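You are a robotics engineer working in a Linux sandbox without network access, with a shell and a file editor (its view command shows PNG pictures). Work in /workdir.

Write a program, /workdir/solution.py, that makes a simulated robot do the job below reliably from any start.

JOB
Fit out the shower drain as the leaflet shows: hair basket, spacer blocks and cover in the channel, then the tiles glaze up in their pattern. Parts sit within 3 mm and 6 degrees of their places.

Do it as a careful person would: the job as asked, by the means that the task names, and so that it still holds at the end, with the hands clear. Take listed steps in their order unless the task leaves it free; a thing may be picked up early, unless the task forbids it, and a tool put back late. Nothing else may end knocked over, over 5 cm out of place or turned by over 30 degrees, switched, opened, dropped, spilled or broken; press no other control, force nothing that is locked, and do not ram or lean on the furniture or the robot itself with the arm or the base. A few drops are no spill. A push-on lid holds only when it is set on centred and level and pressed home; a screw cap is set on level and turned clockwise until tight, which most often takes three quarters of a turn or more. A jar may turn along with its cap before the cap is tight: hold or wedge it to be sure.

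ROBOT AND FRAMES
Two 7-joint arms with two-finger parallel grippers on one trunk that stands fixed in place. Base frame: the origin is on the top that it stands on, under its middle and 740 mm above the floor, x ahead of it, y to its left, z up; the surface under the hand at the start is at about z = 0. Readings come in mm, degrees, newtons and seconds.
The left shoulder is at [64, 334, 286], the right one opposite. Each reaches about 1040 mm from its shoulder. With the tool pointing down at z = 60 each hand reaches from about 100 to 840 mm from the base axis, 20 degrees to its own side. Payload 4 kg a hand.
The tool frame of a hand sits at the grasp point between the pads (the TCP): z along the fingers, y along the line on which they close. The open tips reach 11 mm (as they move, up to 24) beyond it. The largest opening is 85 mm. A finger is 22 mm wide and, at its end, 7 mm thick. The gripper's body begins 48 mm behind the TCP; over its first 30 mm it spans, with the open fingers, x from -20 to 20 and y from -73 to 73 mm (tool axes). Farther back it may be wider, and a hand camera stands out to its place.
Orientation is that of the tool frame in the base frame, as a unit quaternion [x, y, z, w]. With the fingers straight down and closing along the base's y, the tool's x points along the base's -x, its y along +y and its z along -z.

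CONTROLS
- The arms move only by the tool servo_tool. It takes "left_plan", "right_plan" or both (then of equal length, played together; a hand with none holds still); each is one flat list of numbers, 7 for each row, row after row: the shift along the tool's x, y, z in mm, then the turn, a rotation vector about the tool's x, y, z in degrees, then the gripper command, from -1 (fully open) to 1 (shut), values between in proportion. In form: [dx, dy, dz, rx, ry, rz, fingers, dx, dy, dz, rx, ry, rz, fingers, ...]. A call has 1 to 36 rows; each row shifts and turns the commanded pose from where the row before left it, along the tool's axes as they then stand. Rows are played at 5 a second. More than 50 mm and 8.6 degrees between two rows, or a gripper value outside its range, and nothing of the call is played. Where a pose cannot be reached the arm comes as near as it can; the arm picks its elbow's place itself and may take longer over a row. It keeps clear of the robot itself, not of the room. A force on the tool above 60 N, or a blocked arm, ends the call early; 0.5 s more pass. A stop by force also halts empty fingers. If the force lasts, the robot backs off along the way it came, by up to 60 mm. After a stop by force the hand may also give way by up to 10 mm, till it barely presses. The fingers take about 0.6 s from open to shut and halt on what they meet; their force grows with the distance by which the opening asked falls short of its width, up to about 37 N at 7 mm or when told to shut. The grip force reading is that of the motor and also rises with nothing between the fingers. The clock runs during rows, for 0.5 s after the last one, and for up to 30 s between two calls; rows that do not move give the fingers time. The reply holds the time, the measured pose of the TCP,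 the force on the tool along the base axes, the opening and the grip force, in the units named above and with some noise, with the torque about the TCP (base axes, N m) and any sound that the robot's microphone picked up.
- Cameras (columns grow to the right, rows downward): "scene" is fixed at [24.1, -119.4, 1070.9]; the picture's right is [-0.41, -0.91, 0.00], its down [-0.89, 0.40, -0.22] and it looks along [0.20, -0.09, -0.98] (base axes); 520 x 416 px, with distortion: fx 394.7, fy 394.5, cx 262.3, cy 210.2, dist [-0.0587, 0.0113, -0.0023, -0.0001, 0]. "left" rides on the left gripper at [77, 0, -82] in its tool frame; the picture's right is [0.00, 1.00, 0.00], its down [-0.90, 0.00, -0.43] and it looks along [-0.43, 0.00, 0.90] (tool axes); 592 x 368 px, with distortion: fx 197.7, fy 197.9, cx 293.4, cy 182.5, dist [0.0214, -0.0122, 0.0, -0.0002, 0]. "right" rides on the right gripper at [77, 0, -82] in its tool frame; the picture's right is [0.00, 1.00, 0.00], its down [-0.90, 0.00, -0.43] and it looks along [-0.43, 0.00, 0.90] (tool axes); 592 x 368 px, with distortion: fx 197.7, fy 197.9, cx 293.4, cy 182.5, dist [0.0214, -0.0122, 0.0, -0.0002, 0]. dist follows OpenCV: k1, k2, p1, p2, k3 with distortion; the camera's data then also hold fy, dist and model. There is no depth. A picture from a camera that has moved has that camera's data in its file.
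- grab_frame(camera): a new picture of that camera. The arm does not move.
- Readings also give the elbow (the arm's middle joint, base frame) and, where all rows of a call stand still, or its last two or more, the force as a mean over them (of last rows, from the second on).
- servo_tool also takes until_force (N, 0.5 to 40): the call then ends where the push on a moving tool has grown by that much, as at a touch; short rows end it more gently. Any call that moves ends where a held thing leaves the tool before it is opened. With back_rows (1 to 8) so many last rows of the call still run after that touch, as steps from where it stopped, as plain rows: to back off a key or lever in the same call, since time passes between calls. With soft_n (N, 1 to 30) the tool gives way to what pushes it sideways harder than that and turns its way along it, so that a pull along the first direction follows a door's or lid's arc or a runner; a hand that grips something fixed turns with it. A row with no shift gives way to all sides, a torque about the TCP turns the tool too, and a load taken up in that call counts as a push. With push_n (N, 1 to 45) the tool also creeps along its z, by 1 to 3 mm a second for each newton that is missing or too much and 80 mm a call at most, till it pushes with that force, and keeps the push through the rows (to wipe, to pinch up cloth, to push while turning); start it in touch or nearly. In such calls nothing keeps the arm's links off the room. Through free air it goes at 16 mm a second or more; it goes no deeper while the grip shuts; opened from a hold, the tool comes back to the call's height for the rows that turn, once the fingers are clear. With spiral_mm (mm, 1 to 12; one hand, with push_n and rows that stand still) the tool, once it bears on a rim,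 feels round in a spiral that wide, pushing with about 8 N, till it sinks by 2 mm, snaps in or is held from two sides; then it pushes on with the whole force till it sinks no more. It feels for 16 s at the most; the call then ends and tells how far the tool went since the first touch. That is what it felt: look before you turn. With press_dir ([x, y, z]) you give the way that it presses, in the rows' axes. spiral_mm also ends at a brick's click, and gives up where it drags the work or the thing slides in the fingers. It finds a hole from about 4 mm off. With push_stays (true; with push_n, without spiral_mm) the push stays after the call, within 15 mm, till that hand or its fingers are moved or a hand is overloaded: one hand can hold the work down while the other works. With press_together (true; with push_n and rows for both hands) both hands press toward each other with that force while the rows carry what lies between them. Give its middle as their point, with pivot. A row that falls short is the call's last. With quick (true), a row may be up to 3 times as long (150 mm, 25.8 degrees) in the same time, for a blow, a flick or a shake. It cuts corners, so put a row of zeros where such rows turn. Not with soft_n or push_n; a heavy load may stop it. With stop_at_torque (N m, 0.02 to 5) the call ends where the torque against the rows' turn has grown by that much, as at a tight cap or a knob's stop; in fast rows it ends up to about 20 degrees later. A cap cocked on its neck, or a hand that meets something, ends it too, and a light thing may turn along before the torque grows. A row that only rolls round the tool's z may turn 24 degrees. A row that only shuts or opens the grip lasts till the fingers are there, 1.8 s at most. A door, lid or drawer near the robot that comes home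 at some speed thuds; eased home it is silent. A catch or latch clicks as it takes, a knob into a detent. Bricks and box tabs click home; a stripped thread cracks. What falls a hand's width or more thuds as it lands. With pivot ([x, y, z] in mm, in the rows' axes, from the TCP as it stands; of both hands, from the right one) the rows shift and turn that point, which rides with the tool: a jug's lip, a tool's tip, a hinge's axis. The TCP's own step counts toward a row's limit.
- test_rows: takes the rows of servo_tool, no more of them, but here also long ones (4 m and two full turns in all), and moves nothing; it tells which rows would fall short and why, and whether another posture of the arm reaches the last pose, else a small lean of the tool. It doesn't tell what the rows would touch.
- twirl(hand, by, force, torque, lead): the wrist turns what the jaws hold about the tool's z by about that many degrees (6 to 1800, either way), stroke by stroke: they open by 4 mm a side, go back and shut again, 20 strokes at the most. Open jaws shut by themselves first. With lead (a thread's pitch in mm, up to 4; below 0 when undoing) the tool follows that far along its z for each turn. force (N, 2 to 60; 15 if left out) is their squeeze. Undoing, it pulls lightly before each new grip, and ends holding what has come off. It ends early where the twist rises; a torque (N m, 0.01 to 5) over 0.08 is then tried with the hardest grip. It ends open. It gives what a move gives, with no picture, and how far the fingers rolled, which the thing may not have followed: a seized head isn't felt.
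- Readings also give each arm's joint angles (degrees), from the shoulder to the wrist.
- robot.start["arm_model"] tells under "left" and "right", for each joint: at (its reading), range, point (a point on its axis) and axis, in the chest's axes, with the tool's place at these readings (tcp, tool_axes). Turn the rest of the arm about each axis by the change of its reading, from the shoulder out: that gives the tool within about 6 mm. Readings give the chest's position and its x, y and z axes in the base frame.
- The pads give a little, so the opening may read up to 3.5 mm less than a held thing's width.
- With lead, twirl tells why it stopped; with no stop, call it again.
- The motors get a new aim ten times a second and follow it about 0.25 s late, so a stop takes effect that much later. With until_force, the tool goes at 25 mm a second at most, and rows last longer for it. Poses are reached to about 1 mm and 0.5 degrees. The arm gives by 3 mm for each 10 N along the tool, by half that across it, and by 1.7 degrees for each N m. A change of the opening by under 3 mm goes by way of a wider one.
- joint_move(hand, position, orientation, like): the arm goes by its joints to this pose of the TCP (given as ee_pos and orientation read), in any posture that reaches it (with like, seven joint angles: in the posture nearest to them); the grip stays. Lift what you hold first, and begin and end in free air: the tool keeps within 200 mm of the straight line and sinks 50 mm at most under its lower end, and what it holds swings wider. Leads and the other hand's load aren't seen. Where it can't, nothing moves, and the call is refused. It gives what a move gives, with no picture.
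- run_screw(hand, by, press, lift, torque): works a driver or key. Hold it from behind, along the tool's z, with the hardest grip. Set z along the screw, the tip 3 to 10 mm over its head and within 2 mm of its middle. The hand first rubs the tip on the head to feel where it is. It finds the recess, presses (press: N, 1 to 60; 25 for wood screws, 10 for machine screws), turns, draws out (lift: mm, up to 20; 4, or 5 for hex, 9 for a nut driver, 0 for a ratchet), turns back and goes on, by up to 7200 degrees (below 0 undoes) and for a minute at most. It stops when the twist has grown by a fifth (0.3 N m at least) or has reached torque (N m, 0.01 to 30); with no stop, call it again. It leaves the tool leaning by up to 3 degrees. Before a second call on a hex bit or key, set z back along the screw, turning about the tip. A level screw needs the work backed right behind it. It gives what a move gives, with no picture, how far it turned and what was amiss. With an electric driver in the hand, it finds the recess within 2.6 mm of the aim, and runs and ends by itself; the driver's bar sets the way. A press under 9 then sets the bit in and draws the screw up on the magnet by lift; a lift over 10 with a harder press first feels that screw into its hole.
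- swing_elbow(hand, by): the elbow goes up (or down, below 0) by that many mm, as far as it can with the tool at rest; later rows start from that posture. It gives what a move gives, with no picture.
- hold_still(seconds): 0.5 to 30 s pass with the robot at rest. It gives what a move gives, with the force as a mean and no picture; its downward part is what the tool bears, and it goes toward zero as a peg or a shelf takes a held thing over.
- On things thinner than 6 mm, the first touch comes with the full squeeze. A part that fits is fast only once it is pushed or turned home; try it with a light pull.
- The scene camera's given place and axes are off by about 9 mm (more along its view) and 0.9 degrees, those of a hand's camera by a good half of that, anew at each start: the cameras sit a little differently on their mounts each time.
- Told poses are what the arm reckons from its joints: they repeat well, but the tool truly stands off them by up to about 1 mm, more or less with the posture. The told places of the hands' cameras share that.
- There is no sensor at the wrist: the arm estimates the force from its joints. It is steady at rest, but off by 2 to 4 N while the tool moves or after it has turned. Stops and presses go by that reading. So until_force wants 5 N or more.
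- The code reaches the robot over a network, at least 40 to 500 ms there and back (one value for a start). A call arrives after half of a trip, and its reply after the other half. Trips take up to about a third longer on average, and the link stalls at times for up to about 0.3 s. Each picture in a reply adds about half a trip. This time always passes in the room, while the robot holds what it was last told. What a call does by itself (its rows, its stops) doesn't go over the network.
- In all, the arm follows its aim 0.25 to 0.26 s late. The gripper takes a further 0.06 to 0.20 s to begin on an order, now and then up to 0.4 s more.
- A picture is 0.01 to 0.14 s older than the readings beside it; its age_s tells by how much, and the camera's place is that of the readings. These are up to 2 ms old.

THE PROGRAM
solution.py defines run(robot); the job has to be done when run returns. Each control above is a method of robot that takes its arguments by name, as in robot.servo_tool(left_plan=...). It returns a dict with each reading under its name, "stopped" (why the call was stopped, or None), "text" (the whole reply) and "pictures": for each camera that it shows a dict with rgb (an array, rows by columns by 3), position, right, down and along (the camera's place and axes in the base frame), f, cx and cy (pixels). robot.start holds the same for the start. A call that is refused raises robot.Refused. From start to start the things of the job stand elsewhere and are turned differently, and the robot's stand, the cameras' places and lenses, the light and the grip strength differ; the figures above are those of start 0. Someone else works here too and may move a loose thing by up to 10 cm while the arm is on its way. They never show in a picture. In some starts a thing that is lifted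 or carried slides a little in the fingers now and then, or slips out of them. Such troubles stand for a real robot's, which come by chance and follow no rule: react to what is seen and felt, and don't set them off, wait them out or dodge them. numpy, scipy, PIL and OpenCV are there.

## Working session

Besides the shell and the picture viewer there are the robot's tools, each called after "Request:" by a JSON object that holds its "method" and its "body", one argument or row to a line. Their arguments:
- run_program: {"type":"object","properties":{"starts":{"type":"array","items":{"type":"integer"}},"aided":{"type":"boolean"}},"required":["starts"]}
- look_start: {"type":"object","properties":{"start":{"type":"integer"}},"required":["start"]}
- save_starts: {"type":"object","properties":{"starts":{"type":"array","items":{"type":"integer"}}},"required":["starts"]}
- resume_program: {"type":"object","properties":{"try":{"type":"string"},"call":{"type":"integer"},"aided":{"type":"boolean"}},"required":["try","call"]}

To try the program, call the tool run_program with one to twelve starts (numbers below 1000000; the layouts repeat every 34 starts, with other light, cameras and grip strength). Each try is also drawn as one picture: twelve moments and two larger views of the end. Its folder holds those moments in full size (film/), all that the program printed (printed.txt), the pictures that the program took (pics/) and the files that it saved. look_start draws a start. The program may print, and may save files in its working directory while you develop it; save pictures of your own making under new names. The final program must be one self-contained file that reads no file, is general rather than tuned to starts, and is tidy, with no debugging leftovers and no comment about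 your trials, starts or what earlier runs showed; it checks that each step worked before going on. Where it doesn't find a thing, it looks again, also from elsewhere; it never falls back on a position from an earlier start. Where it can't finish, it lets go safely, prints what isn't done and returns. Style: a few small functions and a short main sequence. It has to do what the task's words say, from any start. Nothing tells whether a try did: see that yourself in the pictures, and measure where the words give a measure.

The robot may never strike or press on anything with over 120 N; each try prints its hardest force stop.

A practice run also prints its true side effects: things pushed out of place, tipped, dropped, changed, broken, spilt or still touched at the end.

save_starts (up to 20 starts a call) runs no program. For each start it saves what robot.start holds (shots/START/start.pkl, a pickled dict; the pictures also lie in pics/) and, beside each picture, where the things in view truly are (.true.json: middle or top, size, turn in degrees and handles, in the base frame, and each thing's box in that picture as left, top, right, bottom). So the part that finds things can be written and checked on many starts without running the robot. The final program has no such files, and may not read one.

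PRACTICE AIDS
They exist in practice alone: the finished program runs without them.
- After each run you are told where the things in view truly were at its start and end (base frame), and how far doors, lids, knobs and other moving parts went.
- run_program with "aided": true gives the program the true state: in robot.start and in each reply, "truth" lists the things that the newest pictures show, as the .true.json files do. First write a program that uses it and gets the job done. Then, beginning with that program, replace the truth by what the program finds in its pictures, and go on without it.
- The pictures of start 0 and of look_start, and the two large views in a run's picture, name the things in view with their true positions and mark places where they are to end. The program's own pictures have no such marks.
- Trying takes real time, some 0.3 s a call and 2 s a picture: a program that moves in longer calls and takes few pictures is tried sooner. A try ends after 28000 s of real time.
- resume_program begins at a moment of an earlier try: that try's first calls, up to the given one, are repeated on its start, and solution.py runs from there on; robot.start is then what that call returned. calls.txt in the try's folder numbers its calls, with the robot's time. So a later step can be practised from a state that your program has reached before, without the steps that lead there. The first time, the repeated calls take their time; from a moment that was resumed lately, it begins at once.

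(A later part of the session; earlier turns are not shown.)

Request:
{"method": "run_program", "body": {
  "starts": [2009,2022,2027,2031,2040,2045,2048,2051,2054,2057,2059,2064],
  "aided": true
}}

```text
start 2009: the program ran to its end; ended at 734 s after 288 calls; force stops 0; side effects: none; picture: runs/020_start2009/film.png
truly, at the start (base frame, mm): hair basket middle [325.0, 124.0, 23.0], turned 60.0 degrees; spacer block middle [107.0, -35.0, 7.0], turned -180.0 degrees; spacer block middle [341.0, 43.0, 7.0], turned 91.0 degrees; drain cover middle [338.0, -194.0, 4.0], turned -91.0 degrees; blue mosaic tile middle [254.0, 162.0, 6.0], turned -77.0 degrees; green mosaic tile middle [479.0, 169.0, 6.0], turned 178.0 degrees; green mosaic tile middle [64.0, -174.0, 6.0], turned 12.0 degrees; white mosaic tile middle [157.0, 216.0, 6.0], turned 121.0 degrees; blue mosaic tile middle [266.0, 32.0, 6.0], turned -13.0 degrees; drain leaflet middle [494.0, -93.0, 133.0], turned -90.0 degrees; jet leaflet middle [494.0, 437.0, 133.0], turned -90.0 degrees; chrome trim ring middle [325.0, 347.0, 17.0], turned -90.0 degrees; retainer nut middle [310.0, 437.0, 11.0], turned -90.0 degrees; plug middle [680.0, 642.0, 134.0], turned 0.0 degrees; seat ring middle [310.0, 507.0, 5.0], turned -90.0 degrees; furred jet nozzle middle [240.0, 312.0, 18.0], turned -90.0 degrees
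truly, at the end (base frame, mm): 
 198.2 TROUBLE the hair basket is not where it was
 395.9 TROUBLE the orange spacer block did not go into its place
 581.5 TROUBLE the orange spacer block did not go into its place
channel (195.1 -182.8 0.0 | -89.9) views 54 t  733.5

start 2022: the program ran to its end; ended at 2649 s after 1298 calls; force stops 0; side effects: none; picture: runs/020_start2022/film.png
truly, at the start (base frame, mm): hair basket middle [255.0, 56.0, 23.0], turned -80.0 degrees; spacer block middle [234.0, -63.0, 7.0], turned -123.0 degrees; spacer block middle [235.0, -399.0, 7.0], turned -175.0 degrees; drain cover middle [406.0, -396.0, 4.0], turned -88.0 degrees; blue mosaic tile middle [387.0, -56.0, 6.0], turned -66.0 degrees; white mosaic tile middle [238.0, -139.0, 6.0], turned -38.0 degrees; green mosaic tile middle [172.0, -430.0, 6.0], turned -159.0 degrees; green mosaic tile middle [92.0, -120.0, 6.0], turned -40.0 degrees; white mosaic tile middle [350.0, -166.0, 6.0], turned 79.0 degrees; blue mosaic tile middle [397.0, 38.0, 6.0], turned -11.0 degrees; drain leaflet middle [567.0, -284.0, 133.0], turned -87.0 degrees; chrome trim ring middle [425.0, 147.0, 17.0], turned -90.0 degrees; furred jet nozzle middle [340.0, 112.0, 18.0], turned -90.0 degrees; jet leaflet middle [594.0, 237.0, 133.0], turned -90.0 degrees; white jet nozzle middle [260.0, 112.0, 18.0], turned -90.0 degrees; retainer nut middle [410.0, 237.0, 11.0], turned -90.0 degrees
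truly, at the end (base frame, mm): hair basket middle [296.0, -383.0, 35.0], turned 160.0 degrees; spacer block middle [296.0, -493.0, 53.0], turned 90.0 degrees; spacer block middle [292.0, -247.0, 61.0], turned -99.0 degrees; drain cover middle [406.0, -396.0, 4.0], turned -88.0 degrees; blue mosaic tile middle [387.0, -56.0, 6.0], turned -66.0 degrees; white mosaic tile middle [238.0, -139.0, 6.0], turned -38.0 degrees; green mosaic tile middle [172.0, -429.0, 6.0], turned -159.0 degrees; green mosaic tile middle [92.0, -120.0, 6.0], turned -40.0 degrees; white mosaic tile middle [350.0, -166.0, 6.0], turned 79.0 degrees; blue mosaic tile middle [397.0, 38.0, 6.0], turned -11.0 degrees; retainer nut middle [410.0, 237.0, 11.0], turned -90.0 degrees; seat ring middle [410.0, 307.0, 5.0], turned -90.0 degrees; red scrap tray middle [290.0, 389.0, 13.0], turned -90.0 degrees; jet leaflet middle [594.0, 237.0, 133.0], turned -90.0 degrees; chrome trim ring middle [425.0, 147.0, 17.0], turned -90.0 degrees; furred jet nozzle middle [340.0, 112.0, 18.0], turned -90.0 degrees
 337.8 TROUBLE the orange spacer block did not go into its place
 565.0 TROUBLE the orange spacer block did not go into its place
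 658.8 TROUBLE no hand can bring the orange spacer block
 751.9 TROUBLE no hand can bring the orange spacer block
 845.7

start 2027: the program ran to its end; ended at 634 s after 314 calls; force stops 0; side effects: none; picture: runs/020_start2027/film.png
truly, at the start (base frame, mm): hair basket middle [121.0, -179.0, 23.0], turned -8.0 degrees; spacer block middle [212.0, -127.0, 7.0], turned 19.0 degrees; spacer block middle [205.0, -438.0, 7.0], turned 142.0 degrees; drain cover middle [413.0, -358.0, 4.0], turned -87.0 degrees; blue mosaic tile middle [105.0, 17.0, 6.0], turned 129.0 degrees; white mosaic tile middle [307.0, 8.0, 6.0], turned 66.0 degrees; green mosaic tile middle [445.0, -95.0, 6.0], turned -111.0 degrees; green mosaic tile middle [333.0, -120.0, 6.0], turned -101.0 degrees; white mosaic tile middle [524.0, -77.0, 6.0], turned -120.0 degrees; blue mosaic tile middle [405.0, -22.0, 6.0], turned -10.0 degrees; furred jet nozzle middle [340.0, 112.0, 18.0], turned -90.0 degrees; chrome trim ring middle [425.0, 147.0, 17.0], turned -90.0 degrees; drain leaflet middle [577.0, -370.0, 133.0], turned -92.0 degrees; white jet nozzle middle [260.0, 112.0, 18.0], turned -90.0 degrees; tall trim bell middle [370.0, -905.0, 18.0], turned -90.0 degrees; jet leaflet middle [594.0, 237.0, 133.0], turned -90.0 degrees
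truly, at the end (base frame, mm): 
 294.0 TROUBLE the orange spacer block did not go into its place
 481.4 TROUBLE the orange spacer block did not go into its place
channel (294.9 -383.3 0.0 | -90.1) views 50 t  633.6

start 2031: the program ran to its end; ended at 720 s after 345 calls; force stops 0; side effects: none; picture: runs/020_start2031/film.png
truly, at the start (base frame, mm): hair basket middle [25.0, -147.0, 23.0], turned 50.0 degrees; spacer block middle [112.0, -100.0, 7.0], turned 158.0 degrees; spacer block middle [211.0, -212.0, 7.0], turned -59.0 degrees; drain cover middle [413.0, -403.0, 4.0], turned -85.0 degrees; blue mosaic tile middle [314.0, -108.0, 6.0], turned -92.0 degrees; white mosaic tile middle [267.0, 36.0, 6.0], turned -19.0 degrees; green mosaic tile middle [292.0, -36.0, 6.0], turned 180.0 degrees; green mosaic tile middle [162.0, -370.0, 6.0], turned 5.0 degrees; white mosaic tile middle [427.0, -191.0, 6.0], turned 155.0 degrees; blue mosaic tile middle [390.0, 19.0, 6.0], turned 20.0 degrees; drain leaflet middle [591.0, -308.0, 133.0], turned -88.0 degrees; chrome trim ring middle [425.0, 147.0, 17.0], turned -90.0 degrees; furred jet nozzle middle [340.0, 112.0, 18.0], turned -90.0 degrees; white jet nozzle middle [260.0, 112.0, 18.0], turned -90.0 degrees; jet leaflet middle [594.0, 237.0, 133.0], turned -90.0 degrees; tall trim bell middle [370.0, -905.0, 18.0], turned -90.0 degrees
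truly, at the end (base frame, mm): hair basket middle [295.0, -384.0, 35.0], turned 80.0 degrees; spacer block middle [295.0, -272.0, 53.0], turned 90.0 degrees; spacer block middle [295.0, -493.0, 53.0], turned -90.0 degrees; drain cover middle [413.0, -403.0, 4.0], turned -85.0 degrees; blue mosaic tile middle [314.0, -108.0, 6.0], turned -92.0 degrees; white mosaic tile middle [267.0, 36.0, 6.0], turned -19.0 degrees; green mosaic tile middle [292.0, -36.0, 6.0], turned 180.0 degrees; green mosaic tile middle [162.0, -370.0, 6.0], turned 5.0 degrees; white mosaic tile middle [427.0, -191.0, 6.0], turned 155.0 degrees; blue mosaic tile middle [390.0, 19.0, 6.0], turned 20.0 degrees; retainer nut middle [410.0, 237.0, 11.0], turned -90.0 degrees; seat ring middle [410.0, 307.0, 5.0], turned -90.0 degrees; red scrap tray middle [290.0, 389.0, 13.0], turned -90.0 degrees; jet leaflet middle [594.0, 237.0, 133.0], turned -90.0 degrees; chrome trim ring middle [425.0, 147.0, 17.0], turned -90.0 degrees; furred jet nozzle middle [340.0, 112.0, 18.0], turned -90.0 degrees
 331.5 TROUBLE the orange spacer block did not go into its place
 506.4 TROUBLE the orange spacer block did not go into its place
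channel (295.2 -381.4 0.0 | -89.9) views 55 t  719.5

start 2040: the program ran to its end; ended at 630 s after 300 calls; force stops 0; side effects: none; picture: runs/020_start2040/film.png
truly, at the start (base frame, mm): hair basket middle [81.0, -224.0, 23.0], turned 68.0 degrees; spacer block middle [-27.0, -207.0, 7.0], turned 151.0 degrees; spacer block middle [215.0, -435.0, 7.0], turned -101.0 degrees; drain cover middle [424.0, -448.0, 4.0], turned 85.0 degrees; blue mosaic tile middle [429.0, -127.0, 6.0], turned -116.0 degrees; white mosaic tile middle [362.0, -235.0, 6.0], turned 175.0 degrees; green mosaic tile middle [300.0, -162.0, 6.0], turned 90.0 degrees; green mosaic tile middle [200.0, -219.0, 6.0], turned -92.0 degrees; white mosaic tile middle [242.0, -49.0, 6.0], turned 72.0 degrees; blue mosaic tile middle [445.0, -224.0, 6.0], turned 26.0 degrees; drain leaflet middle [594.0, -393.0, 133.0], turned -90.0 degrees; chrome trim ring middle [425.0, 47.0, 17.0], turned -90.0 degrees; jet leaflet middle [594.0, 137.0, 133.0], turned -90.0 degrees; furred jet nozzle middle [340.0, 12.0, 18.0], turned -90.0 degrees; retainer nut middle [410.0, 137.0, 11.0], turned -90.0 degrees; white jet nozzle middle [260.0, 12.0, 18.0], turned -90.0 degrees
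truly, at the end (base frame, mm): hair basket middle [296.0, -484.0, 35.0], turned -50.0 degrees; spacer block middle [294.0, -373.0, 53.0], turned 90.0 degrees; spacer block middle [295.0, -593.0, 53.0], turned -90.0 degrees; drain cover middle [424.0, -448.0, 4.0], turned 85.0 degrees; blue mosaic tile middle [429.0, -127.0, 6.0], turned -116.0 degrees; white mosaic tile middle [362.0, -235.0, 6.0], turned 175.0 degrees; green mosaic tile middle [300.0, -162.0, 6.0], turned 90.0 degrees; green mosaic tile middle [200.0, -219.0, 6.0], turned -92.0 degrees; white mosaic tile middle [242.0, -49.0, 6.0], turned 72.0 degrees; blue mosaic tile middle [445.0, -224.0, 6.0], turned 26.0 degrees; red scrap tray middle [290.0, 289.0, 13.0], turned -90.0 degrees; seat ring middle [410.0, 207.0, 5.0], turned -90.0 degrees; retainer nut middle [410.0, 137.0, 11.0], turned -90.0 degrees; jet leaflet middle [594.0, 137.0, 133.0], turned -90.0 degrees
 304.1 TROUBLE the orange spacer block did not go into its place
 513.3 TROUBLE the orange spacer block did not go into its place
channel (294.7 -483.4 0.0 | -90.0) views 54 t  629.5

start 2045: the program ran to its end; ended at 687 s after 294 calls; force stops 0; side effects: none; picture: runs/020_start2045/film.png
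truly, at the start (base frame, mm): hair basket middle [5.0, 136.0, 23.0], turned -8.0 degrees; spacer block middle [28.0, -135.0, 7.0], turned -3.0 degrees; spacer block middle [99.0, -46.0, 7.0], turned -17.0 degrees; drain cover middle [309.0, -227.0, 4.0], turned -92.0 degrees; blue mosaic tile middle [264.0, 45.0, 6.0], turned -83.0 degrees; white mosaic tile middle [100.0, 106.0, 6.0], turned 137.0 degrees; green mosaic tile middle [256.0, 244.0, 6.0], turned 79.0 degrees; green mosaic tile middle [-8.0, 208.0, 6.0], turned 112.0 degrees; white mosaic tile middle [341.0, -22.0, 6.0], turned 12.0 degrees; blue mosaic tile middle [290.0, 142.0, 6.0], turned 57.0 degrees; drain leaflet middle [488.0, -101.0, 133.0], turned -90.0 degrees; jet leaflet middle [494.0, 437.0, 133.0], turned -90.0 degrees; chrome trim ring middle [325.0, 347.0, 17.0], turned -90.0 degrees; furred jet nozzle middle [240.0, 312.0, 18.0], turned -90.0 degrees; retainer nut middle [310.0, 437.0, 11.0], turned -90.0 degrees; seat ring middle [310.0, 507.0, 5.0], turned -90.0 degrees
truly, at the end (base frame, mm): hair basket middle [196.0, -183.0, 35.0], turned -98.0 degrees; spacer block middle [28.0, -135.0, 7.0], turned -3.0 degrees; spacer block middle [189.0, -276.0, 75.0], turned 76.0 degrees; drain cover middle [309.0, -227.0, 4.0], turned -92.0 degrees; blue mosaic tile middle [264.0, 45.0, 6.0], turned -83.0 degrees; white mosaic tile middle [100.0, 106.0, 6.0], turned 137.0 degrees; green mosaic tile middle [256.0, 244.0, 6.0], turned 79.0 degrees; green mosaic tile middle [-8.0, 208.0, 6.0], turned 112.0 degrees; white mosaic tile middle [341.0, -22.0, 6.0], turned 12.0 degrees; blue mosaic tile middle [290.0, 142.0, 6.0], turned 57.0 degrees; jet leaflet middle [494.0, 437.0,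 133.0], turned -90.0 degrees; tall trim bell middle [270.0, -705.0, 18.0], turned -90.0 degrees; chrome trim ring middle [325.0, 347.0, 17.0], turned -90.0 degrees; furred jet nozzle middle [240.0, 312.0, 18.0], turned -90.0 degrees; retainer nut middle [310.0, 437.0, 11.0], turned -90.0 degrees; base ring middle [270.0, -795.0, 4.0], turned -90.0 degrees
 349.2 TROUBLE the orange spacer block did not go into its place
 674.4 TROUBLE the orange spacer block is nowhere to be seen
Stopped: the orange spacer block is nowhere to be seen. Not done: orange spacer block, orange spacer block.
channel (194.8 -

start 2048: the program ran to its end; ended at 532 s after 254 calls; force stops 0; side effects: drain spacer on the floor; picture: runs/020_start2048/film.png
truly, at the start (base frame, mm): hair basket middle [59.0, -104.0, 23.0], turned 168.0 degrees; spacer block middle [145.0, -90.0, 7.0], turned -159.0 degrees; spacer block middle [179.0, -173.0, 7.0], turned -58.0 degrees; drain cover middle [404.0, -401.0, 4.0], turned -92.0 degrees; blue mosaic tile middle [253.0, -101.0, 6.0], turned -49.0 degrees; white mosaic tile middle [191.0, -369.0, 6.0], turned -26.0 degrees; green mosaic tile middle [341.0, -86.0, 6.0], turned 164.0 degrees; green mosaic tile middle [395.0, -162.0, 6.0], turned -87.0 degrees; white mosaic tile middle [486.0, -51.0, 6.0], turned -4.0 degrees; blue mosaic tile middle [287.0, 48.0, 6.0], turned -161.0 degrees; drain leaflet middle [579.0, -348.0, 133.0], turned -94.0 degrees; lift rod middle [625.0, -920.0, 65.0], turned -90.0 degrees; chrome trim ring middle [425.0, 147.0, 17.0], turned -90.0 degrees; furred jet nozzle middle [340.0, 112.0, 18.0], turned -90.0 degrees; red cartridge middle [520.0, -920.0, 35.0], turned -90.0 degrees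; tall trim bell middle [370.0, -905.0, 18.0], turned -90.0 degrees
truly, at the end (base frame, mm): hair basket middle [295.0, -384.0, 35.0], turned -162.0 degrees; spacer block middle [145.0, -90.0, 7.0], turned -159.0 degrees; spacer block middle [861.0, -910.0, -729.0], turned -35.0 degrees; drain cover middle [404.0, -401.0, 4.0], turned -92.0 degrees; blue mosaic tile middle [253.0, -101.0, 6.0], turned -49.0 degrees; white mosaic tile middle [191.0, -369.0, 6.0], turned -26.0 degrees; green mosaic tile middle [341.0, -86.0, 6.0], turned 164.0 degrees; green mosaic tile middle [395.0, -162.0, 6.0], turned -87.0 degrees; white mosaic tile middle [486.0, -51.0, 6.0], turned -4.0 degrees; blue mosaic tile middle [287.0, 48.0, 6.0], turned -161.0 degrees; retainer nut middle [410.0, 237.0, 11.0], turned -90.0 degrees; seat ring middle [410.0, 307.0, 5.0], turned -90.0 degrees; red scrap tray middle [290.0, 389.0, 13.0], turned -90.0 degrees; jet leaflet middle [594.0, 237.0, 133.0], turned -90.0 degrees; chrome trim ring middle [425.0, 147.0, 17.0], turned -90.0 degrees; furred jet nozzle middle [340.0, 112.0, 18.0], turned -90.0 degrees
 281.0 TROUBLE the orange spacer block did not go into its place
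 494.6 TROUBLE the orange spacer block is nowhere to be seen
Stopped: the orange spacer block is nowhere to be seen. Not done: orange spacer block, orange spacer block.
channel (295.4 -

start 2051: the program ran to its end; ended at 893 s after 417 calls; force stops 0; side effects: none; picture: runs/020_start2051/film.png
truly, at the start (base frame, mm): hair basket middle [205.0, -83.0, 23.0], turned 154.0 degrees; spacer block middle [377.0, -152.0, 7.0], turned 82.0 degrees; spacer block middle [174.0, -168.0, 7.0], turned -173.0 degrees; drain cover middle [391.0, -361.0, 4.0], turned 91.0 degrees; blue mosaic tile middle [379.0, 47.0, 6.0], turned 140.0 degrees; white mosaic tile middle [208.0, 6.0, 6.0], turned -5.0 degrees; green mosaic tile middle [396.0, -94.0, 6.0], turned -171.0 degrees; green mosaic tile middle [320.0, -77.0, 6.0], turned -22.0 degrees; white mosaic tile middle [91.0, -126.0, 6.0], turned 84.0 degrees; blue mosaic tile middle [554.0, -31.0, 6.0], turned -48.0 degrees; drain leaflet middle [545.0, -360.0, 133.0], turned -89.0 degrees; chrome trim ring middle [425.0, 147.0, 17.0], turned -90.0 degrees; furred jet nozzle middle [340.0, 112.0, 18.0], turned -90.0 degrees; jet leaflet middle [594.0, 237.0, 133.0], turned -90.0 degrees; white jet nozzle middle [260.0, 112.0, 18.0], turned -90.0 degrees; retainer nut middle [410.0, 237.0, 11.0], turned -90.0 degrees
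truly, at the end (base frame, mm): hair basket middle [296.0, -383.0, 35.0], turned 94.0 degrees; spacer block middle [296.0, -274.0, 53.0], turned -90.0 degrees; spacer block middle [295.0, -493.0, 53.0], turned 90.0 degrees; drain cover middle [391.0, -361.0, 4.0], turned 91.0 degrees; blue mosaic tile middle [379.0, 47.0, 6.0], turned 140.0 degrees; white mosaic tile middle [208.0, 6.0, 6.0], turned -5.0 degrees; green mosaic tile middle [396.0, -94.0, 6.0], turned -171.0 degrees; green mosaic tile middle [320.0, -77.0, 6.0], turned -22.0 degrees; white mosaic tile middle [91.0, -126.0, 6.0], turned 84.0 degrees; blue mosaic tile middle [554.0, -31.0, 6.0], turned -48.0 degrees; retainer nut middle [410.0, 237.0, 11.0], turned -90.0 degrees; seat ring middle [410.0, 307.0, 5.0], turned -90.0 degrees; red scrap tray middle [290.0, 389.0, 13.0], turned -90.0 degrees; jet leaflet middle [594.0, 237.0, 133.0], turned -90.0 degrees; chrome trim ring middle [425.0, 147.0, 17.0], turned -90.0 degrees; furred jet nozzle middle [340.0, 112.0, 18.0], turned -90.0 degrees
 241.4 TROUBLE the orange spacer block did not go into its place
 342.1 TROUBLE the orange spacer block is not where it was
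 515.6 TROUBLE the orange spacer block did not roll over
 735.6 TROUBLE the orange spacer block did not go into its place
chan

start 2054: the program ran to its end; ended at 2967 s after 1294 calls; force stops 0; side effects: none; picture: runs/020_start2054/film.png
truly, at the start (base frame, mm): hair basket middle [-3.0, -161.0, 23.0], turned 144.0 degrees; spacer block middle [243.0, 20.0, 7.0], turned 19.0 degrees; spacer block middle [354.0, -103.0, 7.0], turned -2.0 degrees; drain cover middle [290.0, -260.0, 4.0], turned -90.0 degrees; blue mosaic tile middle [355.0, 124.0, 6.0], turned 141.0 degrees; white mosaic tile middle [29.0, 128.0, 6.0], turned 148.0 degrees; green mosaic tile middle [339.0, -10.0, 6.0], turned 22.0 degrees; green mosaic tile middle [165.0, 44.0, 6.0], turned 39.0 degrees; white mosaic tile middle [226.0, 200.0, 6.0], turned -9.0 degrees; blue mosaic tile middle [260.0, 99.0, 6.0], turned -37.0 degrees; drain leaflet middle [496.0, -139.0, 133.0], turned -90.0 degrees; chrome trim ring middle [325.0, 297.0, 17.0], turned -90.0 degrees; jet leaflet middle [494.0, 387.0, 133.0], turned -90.0 degrees; furred jet nozzle middle [240.0, 262.0, 18.0], turned -90.0 degrees; retainer nut middle [310.0, 387.0, 11.0], turned -90.0 degrees; white jet nozzle middle [160.0, 262.0, 18.0], turned -90.0 degrees
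truly, at the end (base frame, mm): hair basket middle [196.0, -234.0, 35.0], turned -96.0 degrees; spacer block middle [243.0, 20.0, 7.0], turned 19.0 degrees; spacer block middle [192.0, -362.0, 53.0], turned -99.0 degrees; drain cover middle [290.0, -260.0, 4.0], turned -90.0 degrees; blue mosaic tile middle [355.0, 124.0, 6.0], turned 141.0 degrees; white mosaic tile middle [29.0, 128.0, 6.0], turned 148.0 degrees; green mosaic tile middle [339.0, -10.0, 6.0], turned 22.0 degrees; green mosaic tile middle [165.0, 44.0, 6.0], turned 39.0 degrees; white mosaic tile middle [226.0, 200.0, 6.0], turned -9.0 degrees; blue mosaic tile middle [260.0, 99.0, 6.0], turned -37.0 degrees; jet leaflet middle [494.0, 387.0, 133.0], turned -90.0 degrees; chrome trim ring middle [325.0, 297.0, 17.0], turned -90.0 degrees; tall trim bell middle [270.0, -755.0, 18.0], turned -90.0 degrees; retainer nut middle [310.0, 387.0, 11.0], turned -90.0 degrees; furred jet nozzle middle [240.0, 262.0, 18.0], turned -90.0 degrees; seat ring middle [310.0, 457.0, 5.0], turned -90.0 degrees
 228.1 TROUBLE the orange spacer block did not go into its place
 316.6 TROUBLE no hand can bring the orange spacer block
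 430.2 TROUBLE no hand can bring the orange spacer block
 544.3 TROUBLE no hand can bring the orange spacer block
 657.9 TROUBLE

start 2057: the program ran to its end; ended at 746 s after 324 calls; force stops 0; side effects: none; picture: runs/020_start2057/film.png
truly, at the start (base frame, mm): hair basket middle [69.0, -71.0, 23.0], turned -61.0 degrees; spacer block middle [391.0, 57.0, 7.0], turned 116.0 degrees; spacer block middle [126.0, -187.0, 7.0], turned -35.0 degrees; drain cover middle [383.0, -369.0, 4.0], turned -84.0 degrees; blue mosaic tile middle [429.0, -84.0, 6.0], turned -121.0 degrees; white mosaic tile middle [255.0, -25.0, 6.0], turned 67.0 degrees; green mosaic tile middle [314.0, -131.0, 6.0], turned -32.0 degrees; green mosaic tile middle [143.0, -105.0, 6.0], turned -168.0 degrees; white mosaic tile middle [461.0, -247.0, 6.0], turned -179.0 degrees; blue mosaic tile middle [509.0, -30.0, 6.0], turned -176.0 degrees; drain leaflet middle [594.0, -293.0, 133.0], turned -90.0 degrees; chrome trim ring middle [425.0, 147.0, 17.0], turned -90.0 degrees; jet leaflet middle [594.0, 237.0, 133.0], turned -90.0 degrees; furred jet nozzle middle [340.0, 112.0, 18.0], turned -90.0 degrees; tall trim bell middle [370.0, -905.0, 18.0], turned -90.0 degrees; red cartridge middle [520.0, -920.0, 35.0], turned -90.0 degrees
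truly, at the end (base frame, mm): hair basket middle [295.0, -384.0, 35.0], turned 119.0 degrees; spacer block middle [296.0, -274.0, 53.0], turned 90.0 degrees; spacer block middle [295.0, -494.0, 53.0], turned 90.0 degrees; drain cover middle [383.0, -369.0, 4.0], turned -84.0 degrees; blue mosaic tile middle [429.0, -84.0, 6.0], turned -121.0 degrees; white mosaic tile middle [255.0, -25.0, 6.0], turned 67.0 degrees; green mosaic tile middle [314.0, -131.0, 6.0], turned -32.0 degrees; green mosaic tile middle [143.0, -105.0, 6.0], turned -168.0 degrees; white mosaic tile middle [461.0, -247.0, 6.0], turned -179.0 degrees; blue mosaic tile middle [509.0, -30.0, 6.0], turned -176.0 degrees; retainer nut middle [410.0, 237.0, 11.0], turned -90.0 degrees; seat ring middle [410.0, 307.0, 5.0], turned -90.0 degrees; red scrap tray middle [290.0, 389.0, 13.0], turned -90.0 degrees; jet leaflet middle [594.0, 237.0, 133.0], turned -90.0 degrees; chrome trim ring middle [425.0, 147.0, 17.0], turned -90.0 degrees; furred jet nozzle middle [340.0, 112.0, 18.0], turned -90.0 degrees
 313.1 TROUBLE the orange spacer block did not go into its place
 567.4 TROUBLE the orange spacer block did not go into its place
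channel (295.3 -383.0 0.0 | -90.0) views 51 t  745.8

start 2059: the program ran to its end; ended at 1005 s after 486 calls; force stops 0; side effects: none; picture: runs/020_start2059/film.png
truly, at the start (base frame, mm): hair basket middle [95.0, -108.0, 23.0], turned -164.0 degrees; spacer block middle [172.0, -290.0, 7.0], turned -149.0 degrees; spacer block middle [439.0, -73.0, 7.0], turned -143.0 degrees; drain cover middle [418.0, -435.0, 4.0], turned 77.0 degrees; blue mosaic tile middle [310.0, 40.0, 6.0], turned 115.0 degrees; white mosaic tile middle [424.0, 35.0, 6.0], turned 128.0 degrees; green mosaic tile middle [407.0, -192.0, 6.0], turned 23.0 degrees; green mosaic tile middle [139.0, 67.0, 6.0], turned 82.0 degrees; white mosaic tile middle [207.0, -163.0, 6.0], turned 74.0 degrees; blue mosaic tile middle [330.0, -70.0, 6.0], turned -131.0 degrees; drain leaflet middle [592.0, -318.0, 133.0], turned -90.0 degrees; chrome trim ring middle [425.0, 147.0, 17.0], turned -90.0 degrees; furred jet nozzle middle [340.0, 112.0, 18.0], turned -90.0 degrees; jet leaflet middle [594.0, 237.0, 133.0], turned -90.0 degrees; white jet nozzle middle [260.0, 112.0, 18.0], turned -90.0 degrees
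truly, at the end (base frame, mm): hair basket middle [296.0, -383.0, 35.0], turned 136.0 degrees; spacer block middle [295.0, -493.0, 53.0], turned -90.0 degrees; spacer block middle [294.0, -273.0, 53.0], turned -90.0 degrees; drain cover middle [418.0, -435.0, 4.0], turned 77.0 degrees; blue mosaic tile middle [310.0, 40.0, 6.0], turned 115.0 degrees; white mosaic tile middle [424.0, 35.0, 6.0], turned 128.0 degrees; green mosaic tile middle [407.0, -192.0, 6.0], turned 23.0 degrees; green mosaic tile middle [139.0, 67.0, 6.0], turned 82.0 degrees; white mosaic tile middle [207.0, -163.0, 6.0], turned 74.0 degrees; blue mosaic tile middle [330.0, -70.0, 6.0], turned -131.0 degrees; retainer nut middle [410.0, 237.0, 11.0], turned -90.0 degrees; seat ring middle [410.0, 307.0, 5.0], turned -90.0 degrees; red scrap tray middle [290.0, 389.0, 13.0], turned -90.0 degrees; jet leaflet middle [594.0, 237.0, 133.0], turned -90.0 degrees; chrome trim ring middle [425.0, 147.0, 17.0], turned -90.0 degrees; furred jet nozzle middle [340.0, 112.0, 18.0], turned -90.0 degrees
 311.6 TROUBLE the orange spacer block did not go into its place
 720.3 TROUBLE the orange spacer block did not go into its place
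 844.1 TROUBLE the orange spacer block is not in the fingers
channel (295.4 -382.9 0.0 | -89.9) views 71 t 1004.8

start 2064: the program ran to its end; ended at 2646 s after 1336 calls; force stops 0; side effects: none; picture: runs/020_start2064/film.png
truly, at the start (base frame, mm): hair basket middle [381.0, 142.0, 23.0], turned 154.0 degrees; spacer block middle [220.0, -4.0, 7.0], turned 136.0 degrees; spacer block middle [157.0, 145.0, 7.0], turned 113.0 degrees; drain cover middle [357.0, -264.0, 4.0], turned -95.0 degrees; blue mosaic tile middle [303.0, 133.0, 6.0], turned -109.0 degrees; white mosaic tile middle [306.0, -16.0, 6.0], turned -85.0 degrees; green mosaic tile middle [379.0, -67.0, 6.0], turned -90.0 degrees; green mosaic tile middle [93.0, -87.0, 6.0], turned 24.0 degrees; white mosaic tile middle [135.0, 41.0, 6.0], turned 154.0 degrees; blue mosaic tile middle [367.0, 58.0, 6.0], turned 82.0 degrees; drain leaflet middle [543.0, -230.0, 133.0], turned -89.0 degrees; jet leaflet middle [544.0, 337.0, 133.0], turned -90.0 degrees; chrome trim ring middle [375.0, 247.0, 17.0], turned -90.0 degrees; furred jet nozzle middle [290.0, 212.0, 18.0], turned -90.0 degrees; retainer nut middle [360.0, 337.0, 11.0], turned -90.0 degrees; white jet nozzle middle [210.0, 212.0, 18.0], turned -90.0 degrees
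truly, at the end (base frame, mm): hair basket middle [246.0, -284.0, 35.0], turned -176.0 degrees; spacer block middle [246.0, -140.0, 57.0], turned 4.0 degrees; spacer block middle [246.0, -393.0, 53.0], turned 90.0 degrees; drain cover middle [357.0, -264.0, 4.0], turned -95.0 degrees; blue mosaic tile middle [303.0, 133.0, 6.0], turned -109.0 degrees; white mosaic tile middle [306.0, -16.0, 6.0], turned -85.0 degrees; green mosaic tile middle [379.0, -67.0, 6.0], turned -90.0 degrees; green mosaic tile middle [93.0, -87.0, 6.0], turned 24.0 degrees; white mosaic tile middle [135.0, 41.0, 6.0], turned 154.0 degrees; blue mosaic tile middle [367.0, 58.0, 6.0], turned 82.0 degrees; jet leaflet middle [544.0, 337.0, 133.0], turned -90.0 degrees; chrome trim ring middle [375.0, 247.0, 17.0], turned -90.0 degrees; retainer nut middle [360.0, 337.0, 11.0], turned -90.0 degrees; furred jet nozzle middle [290.0, 212.0, 18.0], turned -90.0 degrees; seat ring middle [360.0, 407.0, 5.0], turned -90.0 degrees; white jet nozzle middle [210.0, 212.0, 18.0], turned -90.0 degrees
 282.1 TROUBLE the orange spacer block did not go into its place
 430.8 TROUBLE the orange spacer block did not go into its place
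 518.9 TROUBLE no hand can bring the orange spacer block
 609.8 TROUBLE no hand can bring the orange spacer block
 701.4
```

```bash
cd /workdir; for s in 2009 2022 2027 2031 2040 2045 2051 2054 2057 2059 2064; do echo == $s; grep -E 'DROP|TROUBLE.*(roll|fingers|nowhere)|FOUND|turn over|CONFIRM.*False' runs/020_start$s/dbg.txt | sed 's/  */ /g; s/orange spacer block/spacer/' | cut -c1-140 | awk '{k=$2 $4 $5; if (!(substr(k,1,12) in s) || $2!="FOUND") print; s[substr(k,1,12)]=1}' | head -12; done
```

```text
== 2009
 282.2 FOUND hair basket (364.3 165.8 0.0 | -0.0) [0. 0. 1.] TRUE [364.0, 166.0, 23.0] 59.0 tilt 0
 395.9 DROP spacer [86. 54.]
 487.0 FOUND spacer (277.6 -208.0 0.0 | 47.6) [0. 0. 1.] TRUE [278.0, -208.0, 7.0] 138.0 tilt 0
 581.5 DROP spacer [-109. 16.]
 676.3 FOUND spacer (195.3 -68.2 45.9 | -89.4) [-0. 0.01 1. ] TRUE [195.0, -68.0, 53.0] -179.0 tilt 180
== 2022
 337.8 DROP spacer [107. -57.]
 422.8 FOUND spacer (181.2 -482.3 0.0 | 57.4) [0. 0. 1.] TRUE [181.0, -482.0, 7.0] -33.0 tilt 0
 565.0 DROP spacer [-127. 19.]
 658.8 FOUND spacer (290.1 -246.6 55.6 | -9.7) [-0.29 -0.01 0.96] TRUE [292.0, -247.0, 61.0] -99.0 tilt 163
 751.9 FOUND spacer (290.2 -246.5 55.4 | -9.6) [-0.29 -0.01 0.96] TRUE [292.0, -247.0, 61.0] -99.0 tilt 163
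1502.3 FOUND spacer (290.0 -246.6 55.9 | -9.6) [-0.29 -0.01 0.96] TRUE [292.0, -247.0, 61.0] -99.0 tilt 163
== 2027
 294.0 DROP spacer [118. -29.]
 388.1 FOUND spacer (277.4 -493.2 56.8 | 9.1) [-0.36 0.05 0.93] TRUE [280.0, -493.0, 63.0] -82.0 tilt 21
 481.4 DROP spacer [-114. 26.]
 574.3 FOUND spacer (302.7 -282.7 51.0 | -75.0) [-0. 0.37 0.93] TRUE [300.0, -283.0, 57.0] 15.0 tilt 156
== 2031
 331.5 DROP spacer [106. -23.]
 431.5 FOUND spacer (160.3 -424.7 0.0 | -48.1) [0. 0. 1.] TRUE [160.0, -425.0, 7.0] -138.0 tilt 0
 506.4 DROP spacer [-109. 59.]
 610.1 FOUND spacer (476.2 -255.3 0.0 | -85.5) [0. 0. 1.] TRUE [477.0, -256.0, 7.0] 4.0 tilt 0
== 2040
 304.1 DROP spacer [127. 38.]
 389.3 FOUND spacer (419.0 -574.0 9.1 | -30.4) [-0. 0.02 1. ] TRUE [419.0, -574.0, 16.0] 59.0 tilt 0
 513.3 DROP spacer [-96. -32.]
 590.5 FOUND spacer (310.4 -405.6 57.3 | 20.7) [ 0.32 -0.11 0.94] TRUE [308.0, -406.0, 63.0] 109.0 tilt 160
== 2045
 349.2 DROP spacer [104. -35.]
 674.4 v54 CONFIRM spacer (182.6 -290.1 78.3 | -13.3) (11, 7) False
 674.4 TROUBLE the spacer is nowhere to be seen
== 2051
 241.4 DROP spacer [ 90. -40.]
 326.0 FOUND spacer (294.5 -448.9 45.4 | -65.3) [-0. 0.01 1. ] UPTURNED TRUE [294.0, -449.0, 57.0] 120.0 tilt 90
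 425.8 FOUND spacer (292.0 -418.9 45.7 | -70.9) [0. 0.01 1. ] UPTURNED TRUE [292.0, -419.0, 57.0] -74.0 tilt 90
 469.3 PLAN spacer (289.5 30.4 0.0 | -135.0) -> (289.5 30.4 0.0 | -135.0) left tilt -45 lean 45 cost 2.1 58 turn over doubt 2
 515.6 TROUBLE the spacer did not roll over
 621.7 FOUND spacer (290.4 31.5 0.0 | -41.4) [0. 0. 1.] TRUE [290.0, 31.0, 7.0] 49.0 tilt 0
 735.6 DROP spacer [-119. 17.]
 829.6 FOUND spacer (314.1 -265.0 57.5 | 41.7) [ 0.3 -0.21 0.93] TRUE [311.0, -265.0, 64.0] 127.0 tilt 23
== 2054
 228.1 DROP spacer [108. 15.]
 316.6 FOUND spacer (192.4 -362.0 47.2 | -9.1) [-0. 0.01 1. ] TRUE [192.0, -362.0, 53.0] -99.0 tilt 180
 430.2 FOUND spacer (192.3 -362.1 46.8 | -9.1) [-0. 0.02 1. ] TRUE [192.0, -362.0, 53.0] -99.0 tilt 180
 544.3 FOUND spacer (192.2 -361.9 46.1 | -9.2) [-0. 0.03 1. ] TRUE [192.0, -362.0, 53.0] -99.0 tilt 180
== 2057
 313.1 DROP spacer [107. -23.]
 413.9 FOUND spacer (305.0 -482.2 51.6 | 69.6) [ 0. -0.39 0.92] TRUE [303.0, -480.0, 57.0] 160.0 tilt 25
 567.4 DROP spacer [-123. -41.]
 675.5 FOUND spacer (213.5 -271.5 0.0 | -5.3) [0. 0. 1.] TRUE [213.0, -271.0, 7.0] -95.0 tilt 0
== 2059
 311.6 DROP spacer [121. 37.]
 404.1 FOUND spacer (374.8 -450.4 3.6 | -12.3) [-0.65 0.01 0.76] UPTURNED TRUE [381.0, -452.0, 13.0] 167.0 tilt 131
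 456.6 PLAN spacer (270.3 -90.6 0.0 | 0.8) -> (270.3 -90.6 0.0 | 0.8) left tilt -45 lean 45 cost 2.0 58 turn over doubt 1
 601.7 FOUND spacer (270.2 -90.4 0.0 | -89.8) [0. 0. 1.] TRUE [270.0, -90.0, 7.0] 0.0 tilt 180
 720.3 DROP spacer [-94. -22.]
 817.8 FOUND spacer (296.9 -274.1 51.2 | 57.7) [-0. -0.35 0.94] TRUE [295.0, -273.0, 57.0] 148.0 tilt 23
 844.1 TROUBLE the spacer is not in the fingers
 941.8 FOUND spacer (296.7 -274.2 51.3 | 58.6) [-0.01 -0.34 0.94] TRUE [295.0, -273.0, 57.0] 149.0 tilt 22
== 2064
 282.1 DROP spacer [97. 21.]
 369.3 FOUND spacer (264.1 -365.3 57.6 | 11.2) [ 0.37 -0.07 0.93] TRUE [261.0, -366.0, 64.0] 100.0 tilt 22
 430.8 DROP spacer [-100. 16.]
 518.9 FOUND spacer (246.1 -139.9 45.8 | -86.4) [-0. -0.02 1. ] UPTURNED TRUE [246.0, -140.0, 57.0] 4.0 tilt 90
 609.8 FOUND spacer (245.9 -138.2 46.0 | -86.6) [-0.08 -0.02 1. ] UPTURNED TRUE [246.0, -140.0, 57.0] 4.0 tilt 90
 701.4 FOUND spacer (245.8 -138.0 45.9 | -86.7) [-0.08 -0.02 1. ] UPTURNED TRUE [246.0, -140.0, 57.0] 4.0 tilt 90
 792.0 FOUND spacer (245.7 -138.6 46.6 | -86.6) [-0.06 -0.03 1. ] UPTURNED TRUE [246.0, -140.0, 57.0] 4.0 tilt 90
 972.6 FOUND spacer (245.6 -138.4 46.0 | -86.6) [-0.07 -0.03 1. ] UPTURNED TRUE [246.0, -140.0, 57.0] 4.0 tilt 90
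2541.4 FOUND spacer (246.0 -139.2 46.0 | -86.6) [-0.03 -0.03 1. ] UPTURNED TRUE [246.0, -140.0, 57.0] 4.0 tilt 90
```

```bash
cd /workdir; cat dev/build.sh; wc -l dev/src/*.py; ls runs | tail -5
```

```text
#!/bin/bash
cd /workdir; cat dev/src/*.py "$@" > solution.py; python3 -c "import ast;ast.parse(open('solution.py').read())"; wc -l solution.py
  109 dev/src/a_geom.py
  177 dev/src/b_arm.py
   50 dev/src/c_route.py
  100 dev/src/d_view.py
  277 dev/src/e_model.py
   57 dev/src/ee_calib.py
  148 dev/src/f_scene.py
  192 dev/src/g_plan.py
  400 dev/src/h_act.py
 1510 total
020_start2051
020_start2054
020_start2057
020_start2059
020_start2064
```

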